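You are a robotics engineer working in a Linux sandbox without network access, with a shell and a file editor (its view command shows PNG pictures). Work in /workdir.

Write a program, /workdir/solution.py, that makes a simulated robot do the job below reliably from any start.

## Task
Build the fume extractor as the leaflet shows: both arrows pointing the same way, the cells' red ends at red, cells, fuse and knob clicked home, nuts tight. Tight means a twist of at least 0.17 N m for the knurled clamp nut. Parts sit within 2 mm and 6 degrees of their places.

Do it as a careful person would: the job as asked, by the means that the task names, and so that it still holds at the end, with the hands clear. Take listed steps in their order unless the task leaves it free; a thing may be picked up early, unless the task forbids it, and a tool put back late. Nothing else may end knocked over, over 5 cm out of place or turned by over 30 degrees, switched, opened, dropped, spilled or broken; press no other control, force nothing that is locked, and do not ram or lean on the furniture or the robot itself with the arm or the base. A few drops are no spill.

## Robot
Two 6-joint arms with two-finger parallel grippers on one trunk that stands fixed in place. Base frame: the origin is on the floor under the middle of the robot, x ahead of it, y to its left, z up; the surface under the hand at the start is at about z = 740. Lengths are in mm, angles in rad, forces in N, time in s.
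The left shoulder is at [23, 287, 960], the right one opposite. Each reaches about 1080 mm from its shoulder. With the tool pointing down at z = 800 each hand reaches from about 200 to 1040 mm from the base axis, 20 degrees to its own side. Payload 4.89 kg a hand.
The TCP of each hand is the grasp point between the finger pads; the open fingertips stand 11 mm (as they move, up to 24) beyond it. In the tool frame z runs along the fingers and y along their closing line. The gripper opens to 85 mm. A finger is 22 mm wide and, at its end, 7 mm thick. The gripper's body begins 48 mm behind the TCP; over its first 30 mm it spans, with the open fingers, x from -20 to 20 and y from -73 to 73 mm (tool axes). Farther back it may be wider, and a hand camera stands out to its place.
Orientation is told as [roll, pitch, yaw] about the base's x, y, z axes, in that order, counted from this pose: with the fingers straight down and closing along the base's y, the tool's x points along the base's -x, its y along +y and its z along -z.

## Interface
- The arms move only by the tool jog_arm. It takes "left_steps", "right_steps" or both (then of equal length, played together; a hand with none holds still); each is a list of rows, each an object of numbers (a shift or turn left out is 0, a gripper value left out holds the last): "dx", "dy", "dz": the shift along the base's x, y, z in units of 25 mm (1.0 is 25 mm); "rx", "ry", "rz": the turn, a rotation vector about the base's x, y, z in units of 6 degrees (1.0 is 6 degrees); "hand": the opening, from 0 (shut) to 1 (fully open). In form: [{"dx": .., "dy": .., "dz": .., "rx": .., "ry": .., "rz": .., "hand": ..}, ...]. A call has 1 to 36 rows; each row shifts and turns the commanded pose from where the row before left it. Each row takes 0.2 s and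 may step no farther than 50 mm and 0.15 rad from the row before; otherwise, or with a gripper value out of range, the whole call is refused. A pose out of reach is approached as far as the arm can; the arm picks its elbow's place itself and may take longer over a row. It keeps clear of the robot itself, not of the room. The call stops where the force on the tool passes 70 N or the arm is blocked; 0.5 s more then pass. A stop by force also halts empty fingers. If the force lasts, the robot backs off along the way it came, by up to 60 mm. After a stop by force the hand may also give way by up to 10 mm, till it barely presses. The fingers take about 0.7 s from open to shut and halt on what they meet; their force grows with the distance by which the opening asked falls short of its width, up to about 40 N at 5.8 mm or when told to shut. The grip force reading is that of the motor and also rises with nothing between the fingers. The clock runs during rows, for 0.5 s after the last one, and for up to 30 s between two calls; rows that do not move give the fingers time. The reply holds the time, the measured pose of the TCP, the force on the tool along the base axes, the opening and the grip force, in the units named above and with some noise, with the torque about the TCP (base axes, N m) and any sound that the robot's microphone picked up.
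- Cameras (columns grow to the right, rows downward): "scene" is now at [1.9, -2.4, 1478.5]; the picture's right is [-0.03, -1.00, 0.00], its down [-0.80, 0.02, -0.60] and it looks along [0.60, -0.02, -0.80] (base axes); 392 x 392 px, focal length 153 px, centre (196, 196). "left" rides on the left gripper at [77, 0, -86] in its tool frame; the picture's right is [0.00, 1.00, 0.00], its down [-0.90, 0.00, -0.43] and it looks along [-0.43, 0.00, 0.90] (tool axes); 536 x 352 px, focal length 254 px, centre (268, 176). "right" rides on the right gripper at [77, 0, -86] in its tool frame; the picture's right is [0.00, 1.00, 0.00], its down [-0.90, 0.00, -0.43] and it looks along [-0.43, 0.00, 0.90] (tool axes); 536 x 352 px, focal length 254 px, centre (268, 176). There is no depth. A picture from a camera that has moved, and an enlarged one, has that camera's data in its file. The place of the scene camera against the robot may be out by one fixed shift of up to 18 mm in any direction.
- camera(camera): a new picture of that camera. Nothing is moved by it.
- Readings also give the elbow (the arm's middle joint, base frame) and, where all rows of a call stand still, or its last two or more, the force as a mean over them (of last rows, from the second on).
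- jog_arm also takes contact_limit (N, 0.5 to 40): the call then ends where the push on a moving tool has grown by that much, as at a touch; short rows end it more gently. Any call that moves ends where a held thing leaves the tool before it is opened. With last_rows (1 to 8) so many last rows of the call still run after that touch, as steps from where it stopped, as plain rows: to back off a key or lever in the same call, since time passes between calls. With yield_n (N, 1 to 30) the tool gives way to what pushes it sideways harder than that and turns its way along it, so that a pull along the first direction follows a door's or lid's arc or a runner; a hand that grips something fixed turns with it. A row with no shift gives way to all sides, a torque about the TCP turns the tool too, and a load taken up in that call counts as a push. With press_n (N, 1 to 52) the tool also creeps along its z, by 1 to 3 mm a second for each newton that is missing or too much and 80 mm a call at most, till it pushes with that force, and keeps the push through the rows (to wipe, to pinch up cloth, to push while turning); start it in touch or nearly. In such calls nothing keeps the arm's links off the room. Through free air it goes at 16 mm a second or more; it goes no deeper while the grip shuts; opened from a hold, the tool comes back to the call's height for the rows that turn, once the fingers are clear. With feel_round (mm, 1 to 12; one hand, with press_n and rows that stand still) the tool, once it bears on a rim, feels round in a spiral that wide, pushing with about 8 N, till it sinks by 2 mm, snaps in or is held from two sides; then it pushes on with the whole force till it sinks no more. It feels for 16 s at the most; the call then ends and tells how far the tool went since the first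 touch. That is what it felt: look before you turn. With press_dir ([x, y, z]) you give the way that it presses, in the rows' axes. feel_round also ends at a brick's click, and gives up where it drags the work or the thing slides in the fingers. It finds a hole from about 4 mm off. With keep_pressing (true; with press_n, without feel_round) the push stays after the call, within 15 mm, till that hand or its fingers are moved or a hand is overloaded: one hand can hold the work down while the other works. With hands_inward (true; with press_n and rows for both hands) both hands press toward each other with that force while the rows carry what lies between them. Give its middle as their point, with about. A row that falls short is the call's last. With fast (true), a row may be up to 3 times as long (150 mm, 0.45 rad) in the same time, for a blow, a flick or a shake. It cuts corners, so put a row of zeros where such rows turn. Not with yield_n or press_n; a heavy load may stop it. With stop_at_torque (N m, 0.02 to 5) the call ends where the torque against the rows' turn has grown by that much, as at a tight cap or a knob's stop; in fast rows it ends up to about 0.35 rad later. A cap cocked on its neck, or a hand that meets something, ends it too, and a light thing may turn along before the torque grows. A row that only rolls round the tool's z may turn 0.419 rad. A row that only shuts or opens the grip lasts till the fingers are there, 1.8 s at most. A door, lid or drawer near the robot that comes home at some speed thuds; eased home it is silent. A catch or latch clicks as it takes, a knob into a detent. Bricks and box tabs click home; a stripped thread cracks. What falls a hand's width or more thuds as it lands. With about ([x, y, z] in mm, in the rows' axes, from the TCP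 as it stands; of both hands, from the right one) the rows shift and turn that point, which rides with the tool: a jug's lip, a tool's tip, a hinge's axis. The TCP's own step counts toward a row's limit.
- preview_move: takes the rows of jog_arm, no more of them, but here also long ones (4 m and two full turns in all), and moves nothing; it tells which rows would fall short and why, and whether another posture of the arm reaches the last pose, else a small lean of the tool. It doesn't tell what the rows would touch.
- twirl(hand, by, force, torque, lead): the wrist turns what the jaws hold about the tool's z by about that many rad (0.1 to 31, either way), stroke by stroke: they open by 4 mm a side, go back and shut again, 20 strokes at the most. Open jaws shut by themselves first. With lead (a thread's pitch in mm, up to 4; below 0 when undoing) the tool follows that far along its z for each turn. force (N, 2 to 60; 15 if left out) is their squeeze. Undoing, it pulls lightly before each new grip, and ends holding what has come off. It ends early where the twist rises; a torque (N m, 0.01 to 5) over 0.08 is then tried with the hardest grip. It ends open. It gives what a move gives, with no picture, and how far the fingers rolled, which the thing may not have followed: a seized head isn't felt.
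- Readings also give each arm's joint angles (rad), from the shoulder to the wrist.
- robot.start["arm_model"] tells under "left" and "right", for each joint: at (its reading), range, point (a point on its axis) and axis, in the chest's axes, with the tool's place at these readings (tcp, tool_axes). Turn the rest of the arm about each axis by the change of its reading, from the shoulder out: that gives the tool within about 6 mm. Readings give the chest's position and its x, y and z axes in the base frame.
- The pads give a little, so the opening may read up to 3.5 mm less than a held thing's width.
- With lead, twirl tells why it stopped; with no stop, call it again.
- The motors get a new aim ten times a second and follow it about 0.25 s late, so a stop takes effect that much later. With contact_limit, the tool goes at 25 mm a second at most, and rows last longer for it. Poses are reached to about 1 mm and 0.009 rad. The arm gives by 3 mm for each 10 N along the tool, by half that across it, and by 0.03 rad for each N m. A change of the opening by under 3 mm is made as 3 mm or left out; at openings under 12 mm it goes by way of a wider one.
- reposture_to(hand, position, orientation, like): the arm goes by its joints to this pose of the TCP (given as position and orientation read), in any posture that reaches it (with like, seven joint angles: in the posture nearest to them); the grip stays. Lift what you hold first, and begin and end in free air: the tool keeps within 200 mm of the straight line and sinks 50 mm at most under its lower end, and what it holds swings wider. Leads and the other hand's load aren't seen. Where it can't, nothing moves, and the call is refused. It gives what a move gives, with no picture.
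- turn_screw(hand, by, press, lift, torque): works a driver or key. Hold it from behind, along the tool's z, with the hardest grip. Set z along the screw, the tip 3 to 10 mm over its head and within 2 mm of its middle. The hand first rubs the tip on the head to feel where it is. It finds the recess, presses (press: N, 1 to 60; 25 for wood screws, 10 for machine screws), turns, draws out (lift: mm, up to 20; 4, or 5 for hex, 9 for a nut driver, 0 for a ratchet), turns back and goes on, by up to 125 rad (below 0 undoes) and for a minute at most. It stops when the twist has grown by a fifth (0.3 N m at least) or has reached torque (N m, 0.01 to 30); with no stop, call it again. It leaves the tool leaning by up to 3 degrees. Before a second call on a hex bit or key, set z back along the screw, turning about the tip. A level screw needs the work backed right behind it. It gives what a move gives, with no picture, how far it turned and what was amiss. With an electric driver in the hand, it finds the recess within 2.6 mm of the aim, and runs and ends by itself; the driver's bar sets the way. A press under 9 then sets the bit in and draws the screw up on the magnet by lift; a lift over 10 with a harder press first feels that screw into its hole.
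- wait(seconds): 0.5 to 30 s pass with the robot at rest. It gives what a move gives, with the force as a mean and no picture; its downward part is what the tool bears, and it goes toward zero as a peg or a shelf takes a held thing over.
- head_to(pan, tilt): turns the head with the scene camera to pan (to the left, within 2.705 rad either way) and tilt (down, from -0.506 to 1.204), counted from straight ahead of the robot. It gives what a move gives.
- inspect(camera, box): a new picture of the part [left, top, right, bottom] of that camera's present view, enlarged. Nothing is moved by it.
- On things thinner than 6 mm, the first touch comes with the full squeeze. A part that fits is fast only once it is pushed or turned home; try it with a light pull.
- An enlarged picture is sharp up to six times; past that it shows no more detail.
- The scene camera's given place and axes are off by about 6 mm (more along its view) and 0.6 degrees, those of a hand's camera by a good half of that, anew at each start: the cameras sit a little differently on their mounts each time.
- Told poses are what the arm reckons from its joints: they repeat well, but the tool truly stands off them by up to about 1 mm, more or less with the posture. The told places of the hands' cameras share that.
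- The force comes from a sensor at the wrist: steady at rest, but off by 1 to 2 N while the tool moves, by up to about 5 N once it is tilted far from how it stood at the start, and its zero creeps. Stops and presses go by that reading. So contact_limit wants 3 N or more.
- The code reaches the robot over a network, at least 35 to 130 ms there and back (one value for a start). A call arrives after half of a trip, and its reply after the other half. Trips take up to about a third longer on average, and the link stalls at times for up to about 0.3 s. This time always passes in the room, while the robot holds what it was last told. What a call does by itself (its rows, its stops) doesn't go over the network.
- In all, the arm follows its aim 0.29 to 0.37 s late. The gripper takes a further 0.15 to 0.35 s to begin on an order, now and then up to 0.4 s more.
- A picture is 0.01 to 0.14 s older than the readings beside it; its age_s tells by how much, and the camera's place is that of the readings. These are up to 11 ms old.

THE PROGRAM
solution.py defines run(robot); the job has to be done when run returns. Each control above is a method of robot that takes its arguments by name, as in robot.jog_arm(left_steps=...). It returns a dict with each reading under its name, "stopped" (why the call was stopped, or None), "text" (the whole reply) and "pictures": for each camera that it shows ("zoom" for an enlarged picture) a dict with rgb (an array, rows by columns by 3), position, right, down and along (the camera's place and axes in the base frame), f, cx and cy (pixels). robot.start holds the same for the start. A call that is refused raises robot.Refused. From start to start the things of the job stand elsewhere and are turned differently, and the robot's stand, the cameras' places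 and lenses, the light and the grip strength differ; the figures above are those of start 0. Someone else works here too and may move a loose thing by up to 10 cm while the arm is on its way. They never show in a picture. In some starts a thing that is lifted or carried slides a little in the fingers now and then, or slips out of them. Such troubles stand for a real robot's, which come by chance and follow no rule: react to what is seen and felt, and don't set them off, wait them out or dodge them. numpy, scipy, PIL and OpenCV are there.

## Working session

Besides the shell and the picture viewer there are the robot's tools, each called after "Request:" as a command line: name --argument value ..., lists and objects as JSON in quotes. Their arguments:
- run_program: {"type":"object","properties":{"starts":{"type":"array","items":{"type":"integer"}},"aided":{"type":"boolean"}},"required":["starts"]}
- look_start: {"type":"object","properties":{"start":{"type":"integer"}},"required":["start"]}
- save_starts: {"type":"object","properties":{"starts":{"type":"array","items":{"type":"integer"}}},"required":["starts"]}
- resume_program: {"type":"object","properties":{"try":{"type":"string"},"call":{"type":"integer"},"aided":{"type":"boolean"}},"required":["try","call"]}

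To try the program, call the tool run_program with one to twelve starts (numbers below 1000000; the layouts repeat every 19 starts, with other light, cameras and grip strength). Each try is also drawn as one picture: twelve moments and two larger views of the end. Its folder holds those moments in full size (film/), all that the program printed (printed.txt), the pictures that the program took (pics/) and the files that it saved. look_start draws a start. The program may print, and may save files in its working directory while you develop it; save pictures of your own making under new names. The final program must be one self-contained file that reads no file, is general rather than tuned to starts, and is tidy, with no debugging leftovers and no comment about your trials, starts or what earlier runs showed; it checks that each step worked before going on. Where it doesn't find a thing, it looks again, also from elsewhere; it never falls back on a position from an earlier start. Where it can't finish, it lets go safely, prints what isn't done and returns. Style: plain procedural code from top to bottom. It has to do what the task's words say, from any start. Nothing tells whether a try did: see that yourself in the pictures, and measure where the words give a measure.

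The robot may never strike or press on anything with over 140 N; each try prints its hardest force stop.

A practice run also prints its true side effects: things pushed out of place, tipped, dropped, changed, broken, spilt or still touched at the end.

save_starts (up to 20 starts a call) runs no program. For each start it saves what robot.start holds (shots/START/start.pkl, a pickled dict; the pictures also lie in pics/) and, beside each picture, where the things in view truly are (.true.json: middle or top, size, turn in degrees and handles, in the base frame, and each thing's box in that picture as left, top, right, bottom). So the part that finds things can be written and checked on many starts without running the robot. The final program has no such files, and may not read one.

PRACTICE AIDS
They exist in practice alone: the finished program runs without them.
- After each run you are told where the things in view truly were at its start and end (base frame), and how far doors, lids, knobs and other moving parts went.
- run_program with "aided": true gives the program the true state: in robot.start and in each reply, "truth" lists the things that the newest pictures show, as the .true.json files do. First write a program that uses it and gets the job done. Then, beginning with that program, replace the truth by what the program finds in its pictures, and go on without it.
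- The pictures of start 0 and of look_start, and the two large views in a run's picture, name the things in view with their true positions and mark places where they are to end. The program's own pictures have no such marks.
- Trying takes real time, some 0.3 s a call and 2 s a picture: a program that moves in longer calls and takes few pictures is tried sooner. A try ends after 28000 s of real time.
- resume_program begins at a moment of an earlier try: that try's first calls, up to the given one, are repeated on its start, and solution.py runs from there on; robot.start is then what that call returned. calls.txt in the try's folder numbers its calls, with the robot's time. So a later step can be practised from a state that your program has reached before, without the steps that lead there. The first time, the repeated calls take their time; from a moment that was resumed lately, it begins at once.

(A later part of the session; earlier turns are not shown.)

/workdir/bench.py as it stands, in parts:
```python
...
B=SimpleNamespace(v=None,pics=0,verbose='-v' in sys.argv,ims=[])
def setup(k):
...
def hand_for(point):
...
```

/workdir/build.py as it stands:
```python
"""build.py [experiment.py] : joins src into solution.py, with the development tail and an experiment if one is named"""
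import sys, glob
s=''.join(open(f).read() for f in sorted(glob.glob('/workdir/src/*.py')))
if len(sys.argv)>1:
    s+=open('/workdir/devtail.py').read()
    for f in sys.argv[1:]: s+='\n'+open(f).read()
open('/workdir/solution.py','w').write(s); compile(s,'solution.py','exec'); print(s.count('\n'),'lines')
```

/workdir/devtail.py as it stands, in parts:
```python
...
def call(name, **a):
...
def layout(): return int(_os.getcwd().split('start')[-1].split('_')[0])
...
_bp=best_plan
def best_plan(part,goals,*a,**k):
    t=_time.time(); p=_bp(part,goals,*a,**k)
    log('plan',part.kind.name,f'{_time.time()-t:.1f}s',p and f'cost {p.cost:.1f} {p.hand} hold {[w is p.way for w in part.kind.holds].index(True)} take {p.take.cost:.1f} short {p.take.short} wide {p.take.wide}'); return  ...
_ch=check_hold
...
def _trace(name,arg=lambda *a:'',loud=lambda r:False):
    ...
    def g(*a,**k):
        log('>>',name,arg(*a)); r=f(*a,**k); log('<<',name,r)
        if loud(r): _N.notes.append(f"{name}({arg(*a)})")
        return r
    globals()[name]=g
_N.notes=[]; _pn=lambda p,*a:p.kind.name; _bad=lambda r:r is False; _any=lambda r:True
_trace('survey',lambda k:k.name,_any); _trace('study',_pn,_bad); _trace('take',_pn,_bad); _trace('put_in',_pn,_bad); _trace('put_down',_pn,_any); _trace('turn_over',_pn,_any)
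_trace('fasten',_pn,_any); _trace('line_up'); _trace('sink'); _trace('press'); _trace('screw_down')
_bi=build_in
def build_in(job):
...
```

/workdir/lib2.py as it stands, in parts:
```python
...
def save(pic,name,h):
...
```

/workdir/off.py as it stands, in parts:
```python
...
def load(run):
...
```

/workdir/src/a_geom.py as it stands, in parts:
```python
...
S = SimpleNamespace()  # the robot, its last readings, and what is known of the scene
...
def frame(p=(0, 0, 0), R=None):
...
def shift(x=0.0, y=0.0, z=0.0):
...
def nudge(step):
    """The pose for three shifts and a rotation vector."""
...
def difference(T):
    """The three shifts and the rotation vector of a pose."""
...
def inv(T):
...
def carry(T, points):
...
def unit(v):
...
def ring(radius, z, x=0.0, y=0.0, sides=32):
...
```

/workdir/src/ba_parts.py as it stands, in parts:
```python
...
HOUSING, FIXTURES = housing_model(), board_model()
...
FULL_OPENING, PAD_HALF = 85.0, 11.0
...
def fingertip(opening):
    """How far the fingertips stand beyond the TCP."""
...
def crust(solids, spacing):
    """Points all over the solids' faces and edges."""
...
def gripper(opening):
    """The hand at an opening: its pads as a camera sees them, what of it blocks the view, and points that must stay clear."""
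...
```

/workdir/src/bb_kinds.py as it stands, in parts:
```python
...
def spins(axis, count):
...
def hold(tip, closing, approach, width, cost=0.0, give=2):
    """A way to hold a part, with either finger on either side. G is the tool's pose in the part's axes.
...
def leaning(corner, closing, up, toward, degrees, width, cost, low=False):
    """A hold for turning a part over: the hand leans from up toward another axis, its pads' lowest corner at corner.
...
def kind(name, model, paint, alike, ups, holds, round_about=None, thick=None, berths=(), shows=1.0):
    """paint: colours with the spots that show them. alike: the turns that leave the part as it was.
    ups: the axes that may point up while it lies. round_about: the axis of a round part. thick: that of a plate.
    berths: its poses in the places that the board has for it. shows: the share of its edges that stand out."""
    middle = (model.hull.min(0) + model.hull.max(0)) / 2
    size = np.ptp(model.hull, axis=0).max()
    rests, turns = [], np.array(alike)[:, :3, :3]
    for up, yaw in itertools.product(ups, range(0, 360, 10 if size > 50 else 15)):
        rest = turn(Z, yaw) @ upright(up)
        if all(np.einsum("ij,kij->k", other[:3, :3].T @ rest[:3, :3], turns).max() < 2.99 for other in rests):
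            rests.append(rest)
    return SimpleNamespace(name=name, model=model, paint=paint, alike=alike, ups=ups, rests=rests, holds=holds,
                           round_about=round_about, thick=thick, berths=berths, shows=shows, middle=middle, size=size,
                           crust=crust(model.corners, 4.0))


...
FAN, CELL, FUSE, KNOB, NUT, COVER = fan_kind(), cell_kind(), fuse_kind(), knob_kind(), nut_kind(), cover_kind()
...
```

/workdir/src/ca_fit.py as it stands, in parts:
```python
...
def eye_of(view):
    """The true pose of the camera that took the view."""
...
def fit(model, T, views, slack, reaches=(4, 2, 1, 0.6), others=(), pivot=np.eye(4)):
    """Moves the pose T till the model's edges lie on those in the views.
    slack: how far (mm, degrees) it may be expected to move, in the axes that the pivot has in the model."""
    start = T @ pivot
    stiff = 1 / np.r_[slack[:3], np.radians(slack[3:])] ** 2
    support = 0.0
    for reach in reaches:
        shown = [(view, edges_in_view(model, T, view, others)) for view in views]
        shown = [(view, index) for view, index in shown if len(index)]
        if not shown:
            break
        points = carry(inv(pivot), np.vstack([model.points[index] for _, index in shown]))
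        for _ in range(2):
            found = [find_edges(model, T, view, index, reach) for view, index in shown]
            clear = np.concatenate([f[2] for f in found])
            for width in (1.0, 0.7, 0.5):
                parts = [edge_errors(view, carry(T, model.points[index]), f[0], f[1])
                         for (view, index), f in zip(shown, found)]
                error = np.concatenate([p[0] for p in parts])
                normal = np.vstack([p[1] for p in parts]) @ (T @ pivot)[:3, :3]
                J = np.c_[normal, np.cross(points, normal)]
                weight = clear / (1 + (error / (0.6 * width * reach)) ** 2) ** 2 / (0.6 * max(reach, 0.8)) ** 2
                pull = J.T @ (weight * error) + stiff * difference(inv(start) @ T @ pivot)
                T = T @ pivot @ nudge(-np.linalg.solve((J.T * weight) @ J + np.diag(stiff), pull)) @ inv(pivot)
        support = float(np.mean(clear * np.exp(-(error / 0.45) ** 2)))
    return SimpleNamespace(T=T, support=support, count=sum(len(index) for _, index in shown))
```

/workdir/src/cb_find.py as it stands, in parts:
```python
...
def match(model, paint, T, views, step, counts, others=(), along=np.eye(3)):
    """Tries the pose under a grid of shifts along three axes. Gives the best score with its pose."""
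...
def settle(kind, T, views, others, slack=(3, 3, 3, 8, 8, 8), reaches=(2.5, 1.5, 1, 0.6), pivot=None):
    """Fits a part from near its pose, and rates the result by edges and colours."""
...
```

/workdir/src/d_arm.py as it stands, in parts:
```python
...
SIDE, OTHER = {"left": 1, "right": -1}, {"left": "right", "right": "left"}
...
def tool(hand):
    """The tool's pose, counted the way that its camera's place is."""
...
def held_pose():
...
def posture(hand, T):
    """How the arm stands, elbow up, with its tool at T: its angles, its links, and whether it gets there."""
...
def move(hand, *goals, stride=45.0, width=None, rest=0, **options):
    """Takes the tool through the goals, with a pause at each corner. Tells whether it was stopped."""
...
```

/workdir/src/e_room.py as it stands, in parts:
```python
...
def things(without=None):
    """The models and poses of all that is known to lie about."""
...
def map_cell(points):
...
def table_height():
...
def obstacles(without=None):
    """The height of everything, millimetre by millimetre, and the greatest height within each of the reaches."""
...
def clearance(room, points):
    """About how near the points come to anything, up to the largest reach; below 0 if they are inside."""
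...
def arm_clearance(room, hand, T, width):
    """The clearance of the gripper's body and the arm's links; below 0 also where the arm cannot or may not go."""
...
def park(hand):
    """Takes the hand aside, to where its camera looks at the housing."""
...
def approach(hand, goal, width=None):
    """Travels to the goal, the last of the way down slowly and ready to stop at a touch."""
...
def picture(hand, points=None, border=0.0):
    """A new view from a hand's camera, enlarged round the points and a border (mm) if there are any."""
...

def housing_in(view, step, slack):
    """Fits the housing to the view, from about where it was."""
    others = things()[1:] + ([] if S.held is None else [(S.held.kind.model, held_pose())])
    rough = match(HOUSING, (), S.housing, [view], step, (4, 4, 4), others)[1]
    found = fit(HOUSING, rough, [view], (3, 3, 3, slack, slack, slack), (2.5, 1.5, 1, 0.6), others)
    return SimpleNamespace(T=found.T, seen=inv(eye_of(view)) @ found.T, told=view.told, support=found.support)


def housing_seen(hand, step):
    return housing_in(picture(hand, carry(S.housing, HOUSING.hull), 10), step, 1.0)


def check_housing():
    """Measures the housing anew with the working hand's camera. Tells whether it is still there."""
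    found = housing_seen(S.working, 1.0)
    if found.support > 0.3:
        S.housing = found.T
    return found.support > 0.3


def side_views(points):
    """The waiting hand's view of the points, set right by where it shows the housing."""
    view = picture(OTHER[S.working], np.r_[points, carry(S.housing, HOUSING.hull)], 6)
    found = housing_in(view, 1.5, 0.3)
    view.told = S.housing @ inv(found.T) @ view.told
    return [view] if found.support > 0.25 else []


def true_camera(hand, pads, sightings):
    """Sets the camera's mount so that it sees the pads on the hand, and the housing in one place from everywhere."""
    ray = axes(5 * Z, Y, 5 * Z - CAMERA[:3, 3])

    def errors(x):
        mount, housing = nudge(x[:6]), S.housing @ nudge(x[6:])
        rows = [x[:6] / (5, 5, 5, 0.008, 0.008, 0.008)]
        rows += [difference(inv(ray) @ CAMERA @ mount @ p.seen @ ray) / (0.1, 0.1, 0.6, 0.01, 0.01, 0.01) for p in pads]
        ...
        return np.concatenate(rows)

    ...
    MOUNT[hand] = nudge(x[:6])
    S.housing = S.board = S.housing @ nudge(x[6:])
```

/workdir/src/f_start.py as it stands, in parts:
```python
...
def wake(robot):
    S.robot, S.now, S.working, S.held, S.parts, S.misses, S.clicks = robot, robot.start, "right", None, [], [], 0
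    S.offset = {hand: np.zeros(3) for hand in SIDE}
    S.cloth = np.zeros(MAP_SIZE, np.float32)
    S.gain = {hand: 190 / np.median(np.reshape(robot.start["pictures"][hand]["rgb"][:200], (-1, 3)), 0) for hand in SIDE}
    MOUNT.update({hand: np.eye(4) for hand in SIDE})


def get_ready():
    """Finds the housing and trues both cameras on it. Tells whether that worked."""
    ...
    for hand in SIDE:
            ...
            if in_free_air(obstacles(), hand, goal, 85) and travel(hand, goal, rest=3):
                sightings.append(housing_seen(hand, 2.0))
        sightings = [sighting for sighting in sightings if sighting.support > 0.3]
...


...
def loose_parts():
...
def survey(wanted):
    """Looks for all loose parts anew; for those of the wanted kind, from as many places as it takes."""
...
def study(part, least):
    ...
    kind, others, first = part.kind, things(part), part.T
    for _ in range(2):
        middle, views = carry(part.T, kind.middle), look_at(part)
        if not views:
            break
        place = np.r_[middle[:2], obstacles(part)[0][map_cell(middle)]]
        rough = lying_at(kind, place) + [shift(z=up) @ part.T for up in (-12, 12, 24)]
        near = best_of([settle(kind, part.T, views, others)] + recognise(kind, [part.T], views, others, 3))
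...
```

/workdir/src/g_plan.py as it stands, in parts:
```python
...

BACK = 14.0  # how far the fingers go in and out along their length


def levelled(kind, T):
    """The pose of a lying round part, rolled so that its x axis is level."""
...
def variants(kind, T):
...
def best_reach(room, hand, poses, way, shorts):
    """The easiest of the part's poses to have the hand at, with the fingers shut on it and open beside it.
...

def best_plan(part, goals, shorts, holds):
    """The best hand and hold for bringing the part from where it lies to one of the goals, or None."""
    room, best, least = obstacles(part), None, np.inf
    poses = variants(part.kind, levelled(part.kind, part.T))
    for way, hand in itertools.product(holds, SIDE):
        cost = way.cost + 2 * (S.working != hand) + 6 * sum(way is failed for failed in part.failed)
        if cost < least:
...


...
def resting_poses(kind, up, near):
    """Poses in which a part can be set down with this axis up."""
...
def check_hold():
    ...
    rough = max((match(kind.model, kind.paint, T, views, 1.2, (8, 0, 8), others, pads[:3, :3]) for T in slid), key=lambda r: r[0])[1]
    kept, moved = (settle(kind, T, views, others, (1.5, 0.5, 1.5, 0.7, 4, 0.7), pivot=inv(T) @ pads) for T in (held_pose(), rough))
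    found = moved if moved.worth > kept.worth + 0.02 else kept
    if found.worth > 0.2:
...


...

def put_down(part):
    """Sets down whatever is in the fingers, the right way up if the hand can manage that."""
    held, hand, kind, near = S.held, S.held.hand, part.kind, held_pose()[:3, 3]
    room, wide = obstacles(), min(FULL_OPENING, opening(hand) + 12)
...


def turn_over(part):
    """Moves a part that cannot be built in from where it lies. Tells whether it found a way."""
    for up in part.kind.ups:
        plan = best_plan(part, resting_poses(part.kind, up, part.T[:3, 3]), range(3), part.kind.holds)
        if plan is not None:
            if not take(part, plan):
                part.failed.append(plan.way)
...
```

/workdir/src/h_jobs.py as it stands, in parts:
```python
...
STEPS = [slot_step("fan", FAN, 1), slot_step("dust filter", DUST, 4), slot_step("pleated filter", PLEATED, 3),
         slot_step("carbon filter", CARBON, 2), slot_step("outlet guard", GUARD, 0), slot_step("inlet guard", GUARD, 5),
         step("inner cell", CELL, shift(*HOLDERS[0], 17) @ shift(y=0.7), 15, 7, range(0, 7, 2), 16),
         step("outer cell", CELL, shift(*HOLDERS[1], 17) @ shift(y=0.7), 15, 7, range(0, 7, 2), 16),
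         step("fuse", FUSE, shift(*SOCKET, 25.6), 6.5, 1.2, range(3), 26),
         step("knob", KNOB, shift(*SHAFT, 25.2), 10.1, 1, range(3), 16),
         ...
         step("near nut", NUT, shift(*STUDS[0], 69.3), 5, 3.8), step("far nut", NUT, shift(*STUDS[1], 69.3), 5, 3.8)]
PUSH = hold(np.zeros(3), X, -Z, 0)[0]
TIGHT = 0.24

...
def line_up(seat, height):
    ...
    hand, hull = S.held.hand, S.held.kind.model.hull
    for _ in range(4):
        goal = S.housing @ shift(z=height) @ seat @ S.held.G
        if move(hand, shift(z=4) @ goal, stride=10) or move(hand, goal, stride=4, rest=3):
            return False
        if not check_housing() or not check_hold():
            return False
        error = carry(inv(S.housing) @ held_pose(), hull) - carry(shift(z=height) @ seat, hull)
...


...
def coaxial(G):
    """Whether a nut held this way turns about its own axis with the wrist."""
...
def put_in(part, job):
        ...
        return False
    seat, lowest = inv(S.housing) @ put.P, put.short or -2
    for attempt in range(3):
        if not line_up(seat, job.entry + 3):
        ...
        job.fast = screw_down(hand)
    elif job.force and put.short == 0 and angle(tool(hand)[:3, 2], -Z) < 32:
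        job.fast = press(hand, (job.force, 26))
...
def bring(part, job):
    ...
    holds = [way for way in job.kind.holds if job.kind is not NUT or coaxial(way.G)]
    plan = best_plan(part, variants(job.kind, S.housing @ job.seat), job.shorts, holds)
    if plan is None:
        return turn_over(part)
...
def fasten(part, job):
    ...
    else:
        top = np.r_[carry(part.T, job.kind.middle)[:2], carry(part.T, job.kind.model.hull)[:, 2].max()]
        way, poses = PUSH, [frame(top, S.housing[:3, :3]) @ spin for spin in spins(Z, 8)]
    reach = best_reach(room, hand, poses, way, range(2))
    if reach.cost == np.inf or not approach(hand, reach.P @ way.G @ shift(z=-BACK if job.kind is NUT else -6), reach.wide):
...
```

```bash
cd /workdir && for r in 014_start3 014_start6; do echo $r; grep -E '=======  ?[a-z]|housing (left|right)' runs/$r/log.txt | grep -v done | head -150 | awk '{ $1=""; print }' | cut -c1-90 | awk '/=====/{print; next} /right/{print}' | head -75; done
```

```text
014_start3
 33.6 c19] housing right 0.79 [ 0.2 1.21 -0.28 0.21 -0.22 0.48]
 36.5 c21] housing right 0.69 [-0.66 1.22 -0.2 0.17 0.22 0.46]
 39.5 c23] housing right 0.78 [-1.13 0.55 -0.37 0.03 0.28 0.44]
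 42.7 c25] housing right 0.73 [-1.13 -0.16 -0.67 -0.29 0.2 0.45]
 45.7 c27] housing right 0.77 [-0.52 -0.55 -0.44 -0.28 -0.04 0.47]
 45.7 c28] ======= inner cell
 113.3 c70] housing right 0.81 [-0.11 0.39 0.12 -0.02 0.04 -0.05]
 117.1 c75] housing right 0.8 [ 0.04 -0.16 -0.15 -0.02 0. 0.01]
 120.6 c80] housing right 0.8 [-0.05 0.15 0.12 -0.03 -0.01 -0.03]
 124.3 c85] housing right 0.8 [ 0.21 0.05 -0.22 0.03 -0.03 0.02]
 127.9 c90] housing right 0.81 [-0.19 -0.13 0.42 0. -0.01 -0.03]
 153.8 c106] housing right 0.74 [-0.38 0.59 -0.27 0.01 0.05 0.08]
 183.5 c121] housing right 0.76 [ 0.67 -0. 0.24 0.01 -0.03 -0.02]
 183.5 c121] ======= outer cell
 218.2 c136] housing right 0.78 [-0.41 0.23 -0.29 0.02 0.05 -0.04]
 221.8 c141] housing right 0.77 [-0.1 -0.01 -0.03 -0. -0.01 0.01]
 247.4 c157] housing right 0.77 [0.03 0.07 0.05 0.03 0.01 0.05]
 278.8 c171] housing right 0.78 [ 0.44 0.14 0.27 -0.02 -0.03 0.01]
 278.8 c171] ======= fuse
 321.6 c191] housing right 0.75 [-1.31 -0.07 -1.04 -0.07 -0.17 0.24]
 370.1 c218] housing right 0.76 [-1.31 -0.25 -1.21 -0.08 -0.14 0.23]
 374.1 c223] housing right 0.75 [-1.45 -0.27 -1.35 -0.08 -0.15 0.24]
 377.5 c228] housing right 0.75 [-1.3 -0.29 -1.07 -0.1 -0.18 0.22]
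 419.9 c250] ======= knob
 451.3 c267] housing right 0.72 [-0.96 0.03 -1.5 -0.09 -0.15 0.21]
 455.1 c272] housing right 0.71 [-1.04 -0.02 -1.32 -0.18 -0.01 0.24]
 458.5 c277] housing right 0.7 [-0.97 0.12 -0.9 -0.07 -0.11 0.27]
 499.8 c300] ======= cover
 535.1 c315] housing right 0.8 [-0.1 0.47 -0.03 0.04 -0.11 0.24]
 538.8 c320] housing right 0.68 [-1.46 0.54 -2.55 0.65 0.15 -0.51]
 542.4 c325] housing right 0.63 [ 0.86 -0.43 0.56 -0.2 0.08 0.15]
 545.9 c330] housing right 0.65 [-0.19 -0.18 0.49 -0.16 -0.15 0.09]
 549.6 c335] housing right 0.65 [-0.72 0.67 -1.62 0.5 0.34 -0.35]
 566.3 c347] housing right 0.69 [ 1.33 -0.9 2.58 -0.82 -0.4 0.6 ]
 566.3 c347] ======= near nut
 595.7 c361] housing right 0.68 [-0.49 0.02 0.54 -0.2 0. -0.01]
 599.3 c366] housing right 0.69 [-0.01 0.1 -0.22 -0.02 0.13 0.03]
 602.9 c371] housing right 0.69 [ 0.08 -0.22 0.01 -0.05 -0.02 0.03]
 682.3 c383] housing right 0.79 [ 0.23 -0.3 0.75 0.4 -0.09 -0.06]
 682.3 c383] ======= far nut
 720.0 c401] housing right 0.66 [-1.59 -0.39 -1.01 -0.23 -0.17 0.23]
 724.4 c406] housing right 0.67 [-1.87 -0.49 -0.67 -0.25 -0.39 0.3 ]
 727.9 c411] housing right 0.66 [-1.82 -0.48 -1.16 -0.38 -0.25 0.32]
014_start6
 32.7 c19] housing right 0.72 [ 0.07 0.15 -0.75 0.02 0.08 0.13]
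 35.6 c21] housing right 0.59 [ 0.56 -0.03 -0.9 -0.01 0.11 0.05]
 38.5 c23] housing right 0.69 [ 0.47 0.07 -0.94 -0.09 -0.05 0.07]
 41.4 c25] housing right 0.63 [ 0.74 0.09 -0.76 -0.09 -0.04 0.03]
 44.3 c27] housing right 0.7 [ 0.75 0.63 -0.55 0.12 -0.26 0.05]
 44.3 c28] ======= inner cell
 116.7 c75] housing right 0.75 [-0.62 0.13 -0.24 -0.01 0.17 -0.04]
 120.4 c80] housing right 0.74 [ 0.39 -0.24 -0.08 0.03 -0.11 -0.02]
 124.0 c85] housing right 0.75 [-0.11 0.22 0.16 0. 0.02 0.03]
 148.3 c101] housing right 0.69 [ 0.45 0.24 0.21 -0.19 -0.08 -0.05]
 177.4 c116] housing right 0.68 [ 0.38 0.21 -0.26 0.06 -0.01 0.01]
 177.4 c116] ======= outer cell
 210.6 c131] housing right 0.75 [-0.69 0.29 -0.08 0.14 0.18 -0.05]
 214.1 c136] housing right 0.74 [ 0.01 -0.27 0.18 0.01 0.01 -0.02]
 217.4 c141] housing right 0.74 [ 0.11 0.22 -0.15 0. 0.02 0.02]
 220.9 c146] housing right 0.74 [-0.08 -0.19 0.25 -0. -0.02 -0.01]
 224.4 c151] housing right 0.74 [ 0.08 -0.24 -0.28 0.02 0. 0.02]
 248.2 c167] housing right 0.72 [ 0.21 0.26 0.26 -0.2 -0.16 0.02]
 278.6 c181] housing right 0.73 [ 0.43 -0.06 0.21 -0.09 0. 0.02]
 278.6 c181] ======= fuse
 314.1 c198] housing right 0.67 [ 0.28 0.5 -0.24 0.38 0.11 0.11]
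 317.7 c203] housing right 0.67 [-0.15 0.17 0.05 -0.12 -0.12 -0.08]
 320.9 c208] housing right 0.66 [-0.07 -0.08 0.4 -0.05 0.03 -0.04]
 324.0 c213] housing right 0.7 [ 0.32 -0.08 -0.23 -0.01 0.02 0.1 ]
 327.3 c218] housing right 0.68 [-0.2 -0.08 -0.03 0.05 -0.02 -0.02]
 340.1 c229] housing right 0.74 [-0.16 -0.29 -0.25 -0.14 -0.02 -0.02]
 365.0 c241] housing right 0.74 [-0.07 -0.07 -0.2 0.02 0. 0.02]
 365.0 c241] ======= knob
 398.5 c256] housing right 0.74 [-0.12 -0.2 -0.12 -0.08 0.04 -0.06]
 402.3 c261] housing right 0.74 [-0.05 0.3 0.05 0.01 0.04 0.02]
 420.2 c274] housing right 0.77 [ 0.13 -0.31 0.21 0.04 -0.1 0.04]
 445.5 c286] housing right 0.78 [ 0.17 -0.05 -0.27 -0.02 0.04 -0. ]
 445.5 c286] ======= cover
 475.4 c300] housing right 0.64 [-0.21 0.5 0.36 0.17 -0.04 -0.05]
 479.0 c305] housing right 0.61 [ 0.06 -0.22 0.11 0.06 -0.18 -0.06]
 482.4 c310] housing right 0.59 [ 0.44 0.17 0.21 -0.11 0.07 0.05]
 485.7 c315] housing right 0.6 [-0.73 0.26 -0.64 0.12 -0.14 -0.1 ]
 489.2 c320] housing right 0.62 [ 0.44 -0.42 0.67 -0.17 0.19 0.2 ]
 506.1 c333] housing right 0.6 [ 0.18 -0.29 0.01 -0.2 0.14 0.01]
 506.1 c333] ======= near nut
 535.4 c347] housing right 0.64 [-0.28 0.34 -0.22 -0.01 -0.16 -0.16]
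 538.8 c352] housing right 0.64 [-0.2 -0.34 0.24 -0.02 -0.01 -0.04]
 542.2 c357] housing right 0.65 [ 0.09 0. -0.06 -0.09 -0.01 -0.02]
 545.5 c362] housing right 0.64 [ 0.16 -0.11 -0.02 0.03 0.07 -0.03]
 548.6 c367] housing right 0.64 [-0.09 0.27 -0.13 0.01 -0.02 0.05]
 628.0 c379] housing right 0.7 [ 0.51 -0.37 0.63 -0.29 -0. 0.16]
 628.0 c379] ======= far nut
 658.3 c394] housing right 0.67 [-1.81 0.55 -2.73 0.26 0.35 -0.77]
 661.9 c399] housing right 0.7 [ 0.14 0.31 -0.8 -0.2 0.19 0.34]
 665.0 c404] housing right 0.69 [ 0.2 0.24 1.12 -0.25 0.19 0.34]
 668.5 c409] housing right 0.71 [ 0.04 1.22 -2.15 -0.16 0. 0.28]
 671.6 c414] housing right 0.7 [-0.93 1.4 -3.06 -0.06 0.21 0.19]
 677.3 c421] housing right 0.64 [ 1.41 -0.74 4.46 0.03 0.06 -0.03]
 680.3 c426] housing right 0.68 [ 0.64 -0.62 2.07 -0.03 0.02 0.11]
 721.2 c450] housing right 0.46 [-1.93 -2.9 4.99 -0.01 0.14 0.03]
 724.4 c455] housing right 0.64 [ 1.71 1.33 -3.37 0.02 -0.24 -0.12]
 727.5 c460] housing right 0.6 [-1.11 1.5 -3.97 -0.33 -0.29 0.23]
 730.6 c465] housing right 0.33 [-0.01 1.85 2.65 0.55 0.51 -0.82]
 733.8 c470] housing right 0.25 [-0.8 2.69 0.8 0.17 0.06 -0.14]
 773.6 c492] housing right 0.61 [ 0.85 -3.41 1.18 -0.03 -0.22 0.37]
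 777.1 c497] housing right 0.64 [-0.69 0.89 -3.02 -0.04 -0.03 0.21]
 780.2 c502] housing right 0.66 [-1.17 1.62 -4.1 -0.11 0.13 0.02]
```

```bash
cd /workdir && cp -r src src_old3 && python3 - <<'E'
import re
def sub(f,a,b):
    s=open(f).read(); assert s.count(a)==1,(f,a,s.count(a)); open(f,'w').write(s.replace(a,b))
sub('src/ca_fit.py','''    start = T @ pivot
    stiff''','''    T, pivot = nudge(difference(T)), nudge(difference(pivot))
    start = T @ pivot
    stiff''')
sub('src/e_room.py','''def housing_in(view, step, slack):
    """Fits the housing to the view, from about where it was."""
    others = things()[1:] + ([] if S.held is None else [(S.held.kind.model, held_pose())])
    rough = match(HOUSING, (), S.housing, [view], step, (4, 4, 4), others)[1]
    found = fit(HOUSING, rough, [view], (3, 3, 3, slack, slack, slack), (2.5, 1.5, 1, 0.6), others)
    return SimpleNamespace(T=found.T, seen=inv(eye_of(view)) @ found.T, told=view.told, support=found.support)


def housing_seen(hand, step):
    return housing_in(picture(hand, carry(S.housing, HOUSING.hull), 10), step, 1.0)


def check_housing():
    """Measures the housing anew with the working hand's camera. Tells whether it is still there."""
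    found = housing_seen(S.working, 1.0)
    if found.support > 0.3:
        S.housing = found.T
    return found.support > 0.3
''','''def housing_in(view, step, slack):
    """Fits the housing to the view, from about where it was; with a step (mm), after a search round that place."""
    others = things()[1:] + ([] if S.held is None else [(S.held.kind.model, held_pose())])
    rough = match(HOUSING, (), S.housing, [view], step, (4, 4, 4), others)[1] if step else S.housing
    found = fit(HOUSING, rough, [view], slack, (2.5, 1.5, 1, 0.6), others)
    return SimpleNamespace(T=found.T, seen=inv(eye_of(view)) @ found.T, told=view.told, support=found.support)


def housing_seen(hand, step, slack):
    return housing_in(picture(hand, carry(S.housing, HOUSING.hull), 10), step, slack)


def check_housing():
    """Measures the housing's small play anew with the working hand's camera. Tells whether it is still there."""
    S.housing = S.sites[S.working]
    found = housing_seen(S.working, 0, (0.07, 0.07, 0.05, 0.02, 0.02, 0.04))
    if found.support > 0.25:
        S.housing = found.T
    return found.support > 0.25
''')
sub('src/e_room.py','housing_in(view, 1.5, 0.3)','housing_in(view, 1.5, (3, 3, 3, 0.3, 0.3, 0.3))')
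sub('src/e_room.py','S.housing = S.board = S.housing @ nudge(x[6:])','S.housing = S.board = S.sites[hand] = S.housing @ nudge(x[6:])')
sub('src/f_start.py','housing_seen(hand, 2.0)','housing_seen(hand, 2.0, (3, 3, 3, 1, 1, 1))')
sub('src/f_start.py','''    S.offset = {hand: np.zeros(3) for hand in SIDE}
''','''    S.offset, S.sites = {hand: np.zeros(3) for hand in SIDE}, {}
''')
sub('src/g_plan.py','''    kept, moved = (settle(kind, T, views, others, (1.5, 0.5, 1.5, 0.7, 4, 0.7), pivot=inv(T) @ pads) for T in (held_pose(), rough))
''','''    kept, moved = (settle(kind, T, views, others, play * np.array([1, 0.4, 1, 0.6, 2.5, 0.6]), pivot=inv(T) @ pads)
                   for T, play in ((held_pose(), 0.4), (rough, 1.5)))
''')
sub('src/h_jobs.py','''    for _ in range(2):
        reply = call("twirl", hand=hand, by=24, torque=TIGHT, lead=0.8)
        if reply["stopped"] or reply.get("fingers rolled", 0) < 23:
            return True
    return False
''','''    for _ in range(4):
        stopped = call("twirl", hand=hand, by=24, torque=TIGHT, lead=0.8)["stopped"]
        if stopped:
            return "rose to the torque" in stopped
    return False
''')
sub('src/h_jobs.py','''    seat, lowest = inv(S.housing) @ put.P, put.short or -2
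''','''    seat, lowest, clicks = inv(S.housing) @ put.P, put.short or -2, S.clicks
''')
sub('src/h_jobs.py','''    elif job.force and put.short == 0 and''','''    elif S.clicks > clicks:
        job.fast = True
    elif job.force and put.short == 0 and''')
E
grep -h "twirl\|TWIRL" runs/*/log.txt | grep -i "stopped\|rose" | cut -c1-330 | sort -u -k9 | head -20; grep -h -o "heard[^|]*" runs/*/log.txt | sed 's/[0-9.]\+/N/g' | sort | uniq -c | sort -rn | head
```

```text
[ 591.4 c344] TWIRL {'stopped': None, 'time': 591.4, 'fingers rolled': 18.5, 'strokes': 7}
[ 798.7 c413] TWIRL {'stopped': None, 'time': 798.7, 'fingers rolled': 18.675, 'strokes': 7}
[1322.5 c824]    twirl 0 {'by': 24, 'torque': 0.24, 'lead': 0.8} r p=[ -7.6 -57.4 101.2] o=[ -0.5   0.  -66.8] F=[-0.7, 0.2, 0.3] M=[-0.02, -0.11, 0.0] w=36.4 g=0.0 fingers rolled: 17.401 | strokes: 8 | stopped: the twist at the wrist rose to the torque asked for
[ 898.4 c426]    twirl 0 {'by': 24, 'torque': 0.24, 'lead': 0.8} l p=[71.4 56.9 99.5] o=[  -0.4    0.2 -100.8] F=[0.8, 0.1, 0.4] M=[-0.03, 0.11, 0.01] w=36.3 g=0.0 fingers rolled: 17.349 | strokes: 8 | stopped: the twist at the wrist rose to the torque asked for
[1225.8 c811] TWIRL {'stopped': None, 'time': 1225.8, 'fingers rolled': 18.151, 'strokes': 7}
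[1506.6 c955] TWIRL {'stopped': None, 'time': 1506.6, 'fingers rolled': 18.5, 'strokes': 7}
[1095.1 c669] TWIRL {'stopped': None, 'time': 1095.1, 'fingers rolled': 18.675, 'strokes': 7}
[ 898.4 c426] TWIRL {'stopped': 'the twist at the wrist rose to the torque asked for', 'time': 898.4, 'fingers rolled': 17.349, 'strokes': 8}
[1322.5 c824] TWIRL {'stopped': 'the twist at the wrist rose to the torque asked for', 'time': 1322.5, 'fingers rolled': 17.401, 'strokes': 8}
     19 heard: snap
      7 heard: snap 
      1 heard: thud 
```

```bash
cd /workdir && python3 - <<'E'
def sub(f,a,b):
    s=open(f).read(); assert s.count(a)==1,(f,a,s.count(a)); open(f,'w').write(s.replace(a,b))
sub('src/bb_kinds.py','crust=crust(model.corners, 4.0))','crust=crust(model.corners, min(4.0, size / 10)))')
sub('src/g_plan.py','''def best_plan(part, goals, shorts, holds):
    """The best hand and hold for bringing the part from where it lies to one of the goals, or None."""
    room, best, least = obstacles(part), None, np.inf
    poses = variants(part.kind, levelled(part.kind, part.T))
    for way, hand in itertools.product(holds, SIDE):
''','''def spare_holds(kind, T):
    """All manner of holds on a part as it lies at T, good only for moving it to a better place."""
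    holds, up, points = [], T[2, :3], kind.crust - kind.middle
    for closing in (X, Y, Z):
        across, ahead = points @ closing, unit(np.cross(closing, up))
        if abs(closing @ up) > 0.6 or np.ptp(across) > 70:
            continue
        high, half = np.cross(ahead, closing), np.abs(points @ ahead).max()
        faces = [kind.crust[side * across > (side * across).max() - 0.3] for side in (-1, 1)]
        ground, height = kind.middle + (points @ high).min() * high, np.ptp(points @ high)
        rises = (1.3,) if height < 8 else (1.3, height / 3, height - 8)
        for degrees, side, along, rise in itertools.product((0, 30, 55), (-1, 1), np.linspace(6 - half, half + 16, 7), rises):
            for way in leaning(ground + rise * high + side * along * ahead, closing, high, side * ahead, degrees,
                               np.ptp(across), degrees / 6, height < 8):
                tip = way.G @ shift(z=fingertip(way.width))
                pressed = [p[(np.abs(p[:, 0]) < PAD_HALF - 1) & (p[:, 2] < -1.5) & (p[:, 2] > -35)]
                           for p in (carry(inv(tip), face) for face in faces)]
                if all(len(p) > 1 and np.ptp(p, axis=0).max() > 3.5 for p in pressed):
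                    lever = np.vstack(pressed).mean(0) - carry(inv(tip), kind.middle)
                    way.cost, way.give = way.cost + np.hypot(lever[0], lever[2]), 0
                    holds.append(way)
    return sorted(holds, key=lambda way: way.cost)


def best_plan(part, poses, goals, shorts, holds):
    """The best hand and hold for bringing the part from one of its like poses to one of the goals, or None."""
    room, best, least = obstacles(part), None, np.inf
    for way, hand in itertools.product(holds, SIDE):
''')
sub('src/g_plan.py','''    for up in part.kind.ups:
        plan = best_plan(part, resting_poses(part.kind, up, part.T[:3, 3]), range(3), part.kind.holds)
        if plan is not None:
''','''    kind, T = part.kind, levelled(part.kind, part.T)
    for spare, up in itertools.product((False, True), kind.ups):
        poses, holds = ([T], spare_holds(kind, T)) if spare else (variants(kind, T), kind.holds)
        plan = best_plan(part, poses, resting_poses(kind, up, T[:3, 3]), range(3), holds)
        if plan is not None:
''')
sub('src/h_jobs.py','''    plan = best_plan(part, variants(job.kind, S.housing @ job.seat), job.shorts, holds)
''','''    poses = variants(job.kind, levelled(job.kind, part.T))
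    plan = best_plan(part, poses, variants(job.kind, S.housing @ job.seat), job.shorts, holds)
''')
sub('devtail.py','''def best_plan(part,goals,*a,**k):
    t=_time.time(); p=_bp(part,goals,*a,**k)''','''def best_plan(part,*a,**k):
    t=_time.time(); p=_bp(part,*a,**k)''')
sub('devtail.py','''hold {[w is p.way for w in part.kind.holds].index(True)}''','''hold {([w is p.way for w in part.kind.holds]+[True]).index(True)}/{len(part.kind.holds)}''')
E
cat > plans.py <<'E'
"""offline: follow the planner from surveyed poses"""
exec(open('/workdir/bench.py').read().split("if __name__")[0])
def first_plan(part,job):
    holds = [way for way in job.kind.holds if job.kind is not NUT or coaxial(way.G)]
    kind=job.kind; T=levelled(kind,part.T)
    p=best_plan(part,variants(kind,T),variants(kind,S.housing@job.seat),job.shorts,holds)
    if p: return 'direct',p,None
    for spare, up in itertools.product((False, True), kind.ups):
        poses, holds = ([T], spare_holds(kind, T)) if spare else (variants(kind, T), kind.holds)
        p = best_plan(part, poses, resting_poses(kind, up, T[:3, 3]), range(3), holds)
        if p: return ('spare' if spare else 'over'),p,up
    return 'NONE',None,None
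def follow(part,job):
    out=[]
    for _ in range(5):
        t=time.time(); how,p,up=first_plan(part,job)
        out.append(how+(f'({p.hand[0]},{p.cost:.0f},{time.time()-t:.0f}s)' if p else ''))
        if how in('direct','NONE'): break
        near=part.T[:3,3]; part.T=None; room=obstacles()
        for u in job.kind.ups:
            r=best_reach(room,p.hand,resting_poses(job.kind,u,near),p.way,range(0,12,2))
            if r.cost<np.inf: break
        part.T=r.P; out[-1]+=f'→{np.round(carry(inv(S.board)@r.P,job.kind.middle)[:2]).astype(int).tolist()}{np.round(r.P[2,:3],1).tolist()}'
    return out
def surveyed(k):
    f=f'/tmp/surv{k}.pkl'; setup(k); B.all=[]; B.k=k
    if not os.path.exists(f):
        survey(FAN); pickle.dump(([p.T for p in S.parts],S.cloth),open(f,'wb'))
    Ts,S.cloth=pickle.load(open(f,'rb'))
    for p,T in zip(S.parts,Ts): p.T=T
if __name__=='__main__':
  for k in sys.argv[1:]:
    surveyed(k); print('==',k,int(k)%19)
    for job in STEPS:
        part=next(p for p in loose_parts() if p.kind is job.kind)
        at=carry(inv(S.board)@part.T,job.kind.middle); up=part.T[2,:3]
        o=follow(part,job)
        if len(o)>1 or 'NONE' in o[0] or float(o[0].split(',')[1])>30: print(f'  {job.name:15s}',np.round(at).astype(int),np.round(up,1),' '.join(o),flush=True)
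        part.T=S.housing@job.seat; part.built=True
E
(python3 plans.py 19 20 22 23 24 > /tmp/p1.txt 2>&1 & python3 plans.py 25 30 32 33 37 > /tmp/p2.txt 2>&1; wait); cat /tmp/p1.txt /tmp/p2.txt
```

```text
== 19 0
  fan             [129 265   3] [ 0. -1.  0.] over(l,29,1s)→[-260, 150][0.0, 0.0, 1.0] direct(l,5,0s)
  inlet guard     [ 74 161  29] [-0.  -0.2  1. ] direct(l,32,0s)
  far nut         [-165 -157    1] [ 1.  -0.1  0. ] spare(l,34,3s)→[-260, -150][0.0, 0.0, 1.0] direct(l,4,0s)
== 20 1
  outlet guard    [-80 160  30] [ 0. -0.  1.] direct(l,31,0s)
  outer cell      [ -98 -167    9] [0. 0. 1.] spare(l,6,2s)→[-290, -50][0.0, 0.0, 1.0] direct(l,9,0s)
  fuse            [-198  -90   -7] [ 1.  0. -0.] direct(l,37,0s)
== 22 3
  outlet guard    [-80 159  30] [-0. -0.  1.] direct(l,32,0s)
  fuse            [-149  -28    2] [ 1.  0. -0.] over(l,31,0s)→[-260, 50][1.0, 0.0, 0.0] direct(l,34,0s)
== 23 4
  fuse            [-162  -43   -8] [ 1. -0. -0.] NONE
  far nut         [-166 -144    1] [1.  0.2 0. ] over(l,37,1s)→[-260, -150][0.0, 0.0, 1.0] direct(l,4,0s)
== 24 5
  outlet guard    [-80 160  30] [ 0. -0.  1.] direct(l,31,0s)
  outer cell      [ -99 -146    9] [ 0.1 -0.   1. ] spare(l,9,3s)→[-290, -150][0.0, 0.0, 1.0] direct(l,9,0s)
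  fuse            [-188   -5   -8] [1. 0. 0.] direct(r,36,0s)
== 25 6
  fuse            [-209   33   -7] [ 1. -0. -0.] direct(l,34,0s)
== 30 11
  fan             [ 94 274   3] [ 0. -1.  0.] over(l,34,1s)→[-260, 150][0.0, 0.0, 1.0] direct(r,10,0s)
  pleated filter  [112 161  30] [-0. -0.  1.] direct(l,32,0s)
  outlet guard    [-80 159  30] [-0.  0.  1.] direct(r,32,0s)
  inlet guard     [ 66 161  30] [0. 0. 1.] direct(l,33,0s)
  fuse            [-229  -23   -8] [ 1.  0. -0.] direct(r,36,0s)
  far nut         [-184 -136   -3] [ 0. -0. -1.] over(l,31,2s)→[-260, -125][-0.0, 1.0, 0.0] over(r,32,0s)→[-260, -125][0.0, 0.0, 1.0] direct(l,8,0s)
== 32 13
  fuse            [-209   38   -7] [ 1.  -0.  -0.1] direct(l,37,0s)
== 33 14
  fuse            [-110  -60    3] [1.  0.2 0.2] NONE
== 37 18
```

```bash
cd /workdir && cat > maprm.py <<'E'
exec(open('/workdir/plans.py').read().split("if __name__")[0])
def draw(part,r=60,s=5):
    room=obstacles(part)[0]; c=carry(part.T,part.kind.middle); x,y=map_cell(c)
    h=room[x-r:x+r,y-r:y+r]-table_height(); im=cv2.applyColorMap(np.clip(h*7,0,255).astype(np.uint8),cv2.COLORMAP_VIRIDIS)
    im=cv2.resize(im,None,fx=s,fy=s,interpolation=cv2.INTER_NEAREST)
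    for p in carry(part.T,part.kind.model.points): cv2.circle(im,(int((p[1]-c[1]+r)*s),int((p[0]-c[0]+r)*s)),1,(0,0,255),-1)
    return im[::-1,::-1]
if __name__=='__main__':
    ims=[]
    for k,kind,i in ((23,FUSE,0),(33,FUSE,0),(22,FUSE,0)):
        surveyed(k); ims.append(draw([p for p in S.parts if p.kind is kind][i]))
    cv2.imwrite('/tmp/a.png',np.hstack(ims))
E
python3 maprm.py
```

```text
Traceback (most recent call last):
  File "/workdir/maprm.py", line 1, in <module>
    exec(open('/workdir/plans.py').read().split("if __name__")[0])
    ~~~~^^^^^^^^^^^^^^^^^^^^^^^^^^^^^^^^^^^^^^^^^^^^^^^^^^^^^^^^^^
  File "<string>", line 2
    exec(open('/workdir/bench.py').read().split("
                                                ^
SyntaxError: unterminated string literal (detected at line 2)
```

View /tmp/a.png

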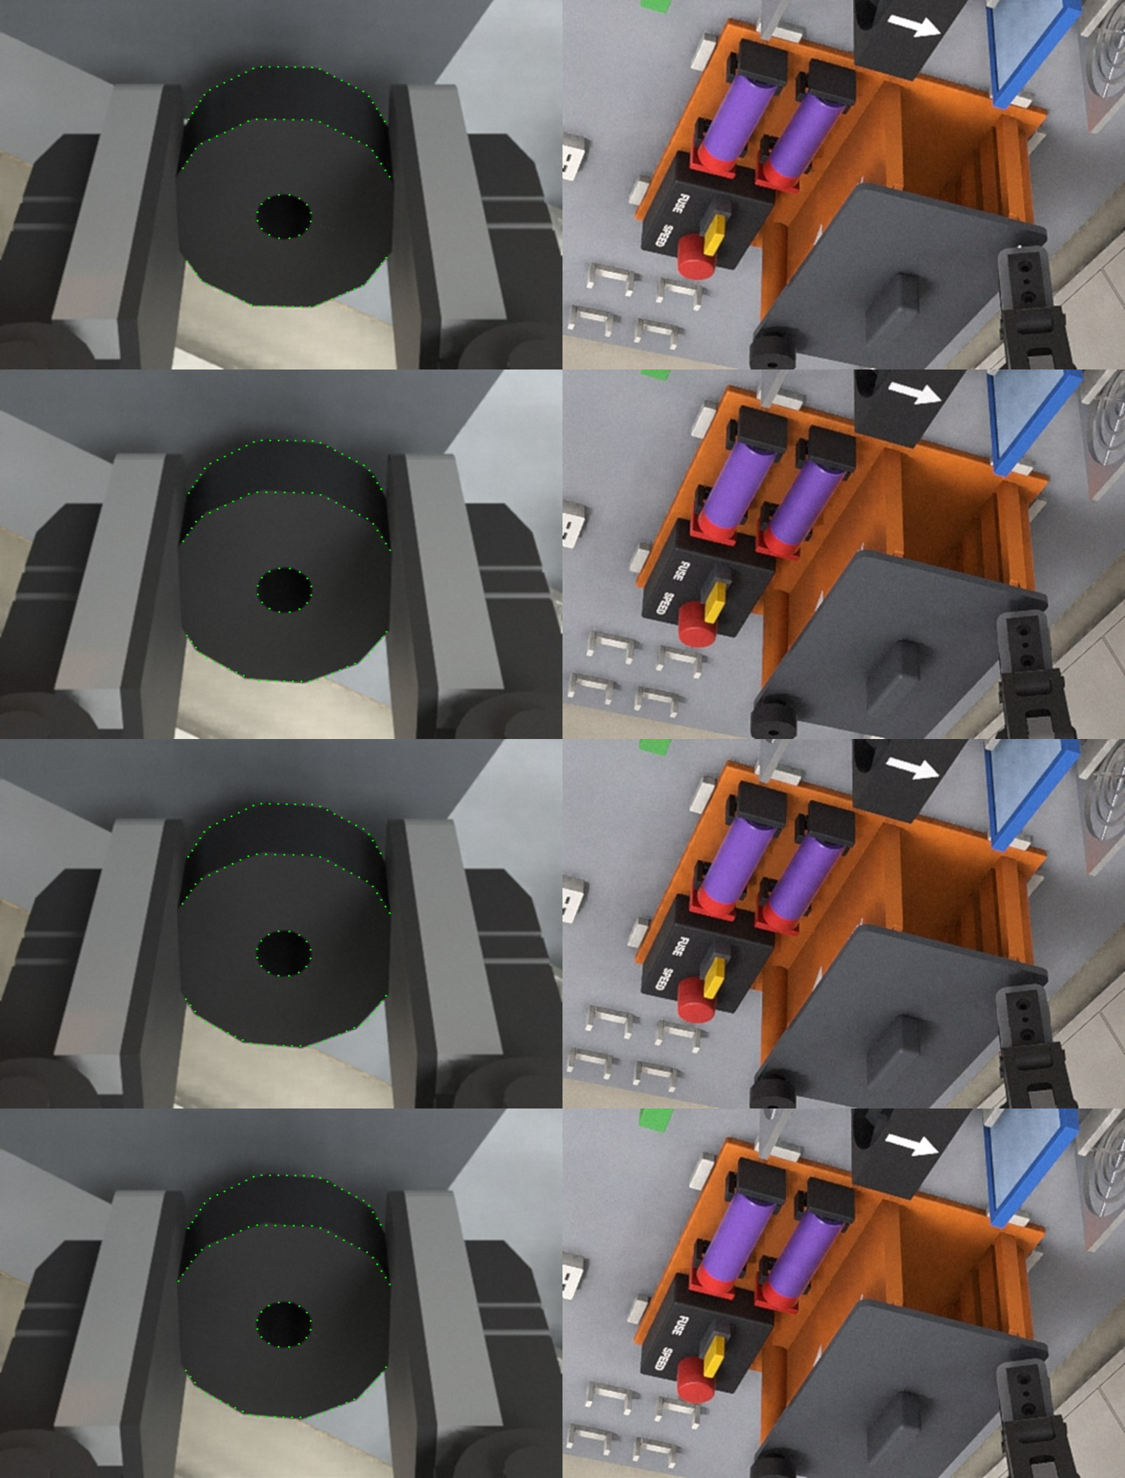

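```bash
cd /workdir && sed -i '1s/.*/exec(open("\/workdir\/plans.py").read().rsplit("if __"+"name__",1)[0])/' maprm.py && python3 maprm.py && python3 -c "
from PIL import Image
i=Image.open('/tmp/a.png'); i.resize((1200,400)).save('/tmp/b.png')"
```

```text
(no output)
```

View /tmp/b.png

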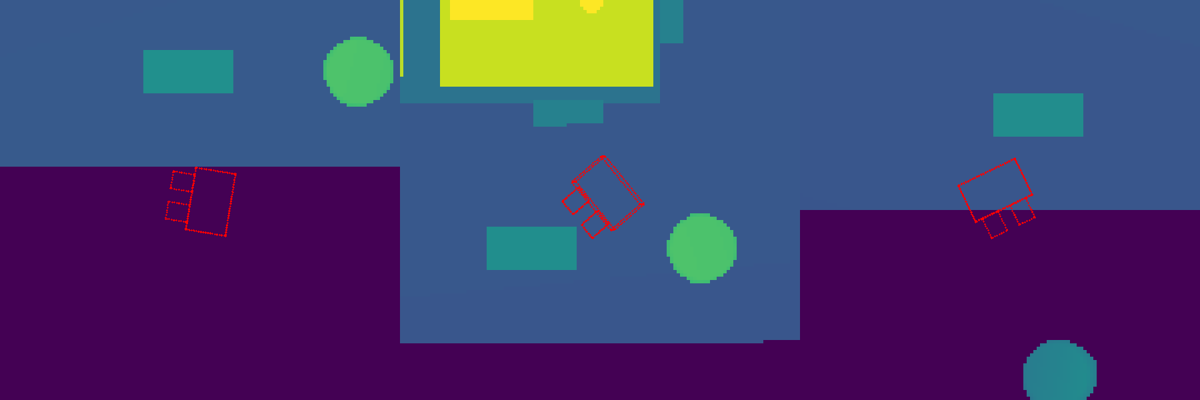

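```bash
cd /workdir && python3 - <<'E'
def sub(f,a,b):
    s=open(f).read(); assert s.count(a)==1,(f,a,s.count(a)); open(f,'w').write(s.replace(a,b))
sub('src/g_plan.py','''def turn_over(part):''','''def top_of(part):
    """The poses in which the shut fingers can be set on the middle of the part's top."""
    top = np.r_[carry(part.T, part.kind.middle)[:2], carry(part.T, part.kind.model.hull)[:, 2].max()]
    return [frame(top, S.housing[:3, :3]) @ spin for spin in spins(Z, 12)]


def best_slide(part, hand):
    """The tool's first and last pose for sliding the part to where it has the most room, or None."""
    room, points = obstacles(part), carry(shift(z=1.5) @ part.T, part.kind.crust)
    floor, middle = cv2.erode(room[0], np.ones((3, 3))), points.mean(0)
    space = cv2.distanceTransform((room[0] < points[:, 2].min()).astype(np.uint8), cv2.DIST_L2, 3)
    options = []
    for P, direction in itertools.product(top_of(part), ring(1, 0, sides=24)):
        start = P @ PUSH.G
        for length in range(0, 70, 5):
            T, moved = frame(length * direction) @ start, points + length * direction
            if ((moved[:, 2] < floor[map_cell(moved)]).any() or floor[map_cell(moved.mean(0))] < floor[map_cell(middle)] - 2
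                    or clearance(room, carry(T, gripper(0).fingers)) < 1 or arm_clearance(room, hand, T, 0) < 2):
                break
            if length >= 10:
                options.append((min(space[map_cell(moved)].min(), 25) - length / 20 - abs(posture(hand, T).angles[3]), start, T))
    return max(options, key=lambda option: option[0], default=(0, None, None))[1:]


def slide(part):
    """Draws a part that the fingers cannot get round into the open, pressing on it lightly. Tells whether it found a way."""
    hand = hand_for(part.T[:3, 3])
    start, end = best_slide(part, hand)
    if start is not None and approach(hand, shift(z=6) @ start, 0):
        move(hand, shift(z=-4) @ start, stride=1, contact_limit=3)
        move(hand, frame((end - start)[:3, 3]) @ tool(hand), stride=3, press_n=3, press_dir=[0, 0, -1])
        part.T = frame((tool(hand) - start)[:3, 3] * (1, 1, 0)) @ part.T
        move(hand, shift(z=BACK) @ tool(hand), stride=7)
    return start is not None


def turn_over(part):''')
sub('src/g_plan.py','''                put_down(part)
            return True
    return False''','''                put_down(part)
            return True
    return slide(part)''')
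sub('src/g_plan.py','''BACK = 14.0  # how far the fingers go in and out along their length
''','''BACK = 14.0  # how far the fingers go in and out along their length
PUSH = hold(np.zeros(3), X, -Z, 0)[0]
''')
sub('src/h_jobs.py','''PUSH = hold(np.zeros(3), X, -Z, 0)[0]
''','')
sub('src/h_jobs.py','''        top = np.r_[carry(part.T, job.kind.middle)[:2], carry(part.T, job.kind.model.hull)[:, 2].max()]
        way, poses = PUSH, [frame(top, S.housing[:3, :3]) @ spin for spin in spins(Z, 8)]
''','''        way, poses = PUSH, top_of(part)
''')
sub('devtail.py',"_trace('fasten',_pn,_any);","_trace('slide',_pn,_any); _trace('fasten',_pn,_any);")
sub('devtail.py',"""        if loud(r): _N.notes.append(f"{name}({arg(*a)})")
""","""        if loud(r): _N.notes.append(f"{name}({arg(*a)})")
        if name=='survey' and sum(n.startswith('survey') for n in _N.notes)>getattr(_N,'most',6): raise SystemError('too many surveys')
""")
E
cat > x5.py <<'E'

def run(robot):
    wake(robot); _N.most=3
    try:
        if not get_ready(): return
        S.parts = [SimpleNamespace(kind=job.kind, T=None, last=None, worth=0.0, built=False, failed=[]) for job in STEPS]
        todo={4:[8,10,11,12],14:[6,7,8],5:[6,7,10,11,12],11:[8,10,11,12],0:[10,11,12],3:[8,9]}[layout()%19]
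        print([STEPS[k].name for k in todo if not build_in(STEPS[k])])
        park(S.working)
    finally: print('t',round(S.now['time']),'real',round(_time.time()-_N.t0),'notes',' '.join(_N.notes))
E
python3 build.py x5.py
```

```text
1759 lines
```

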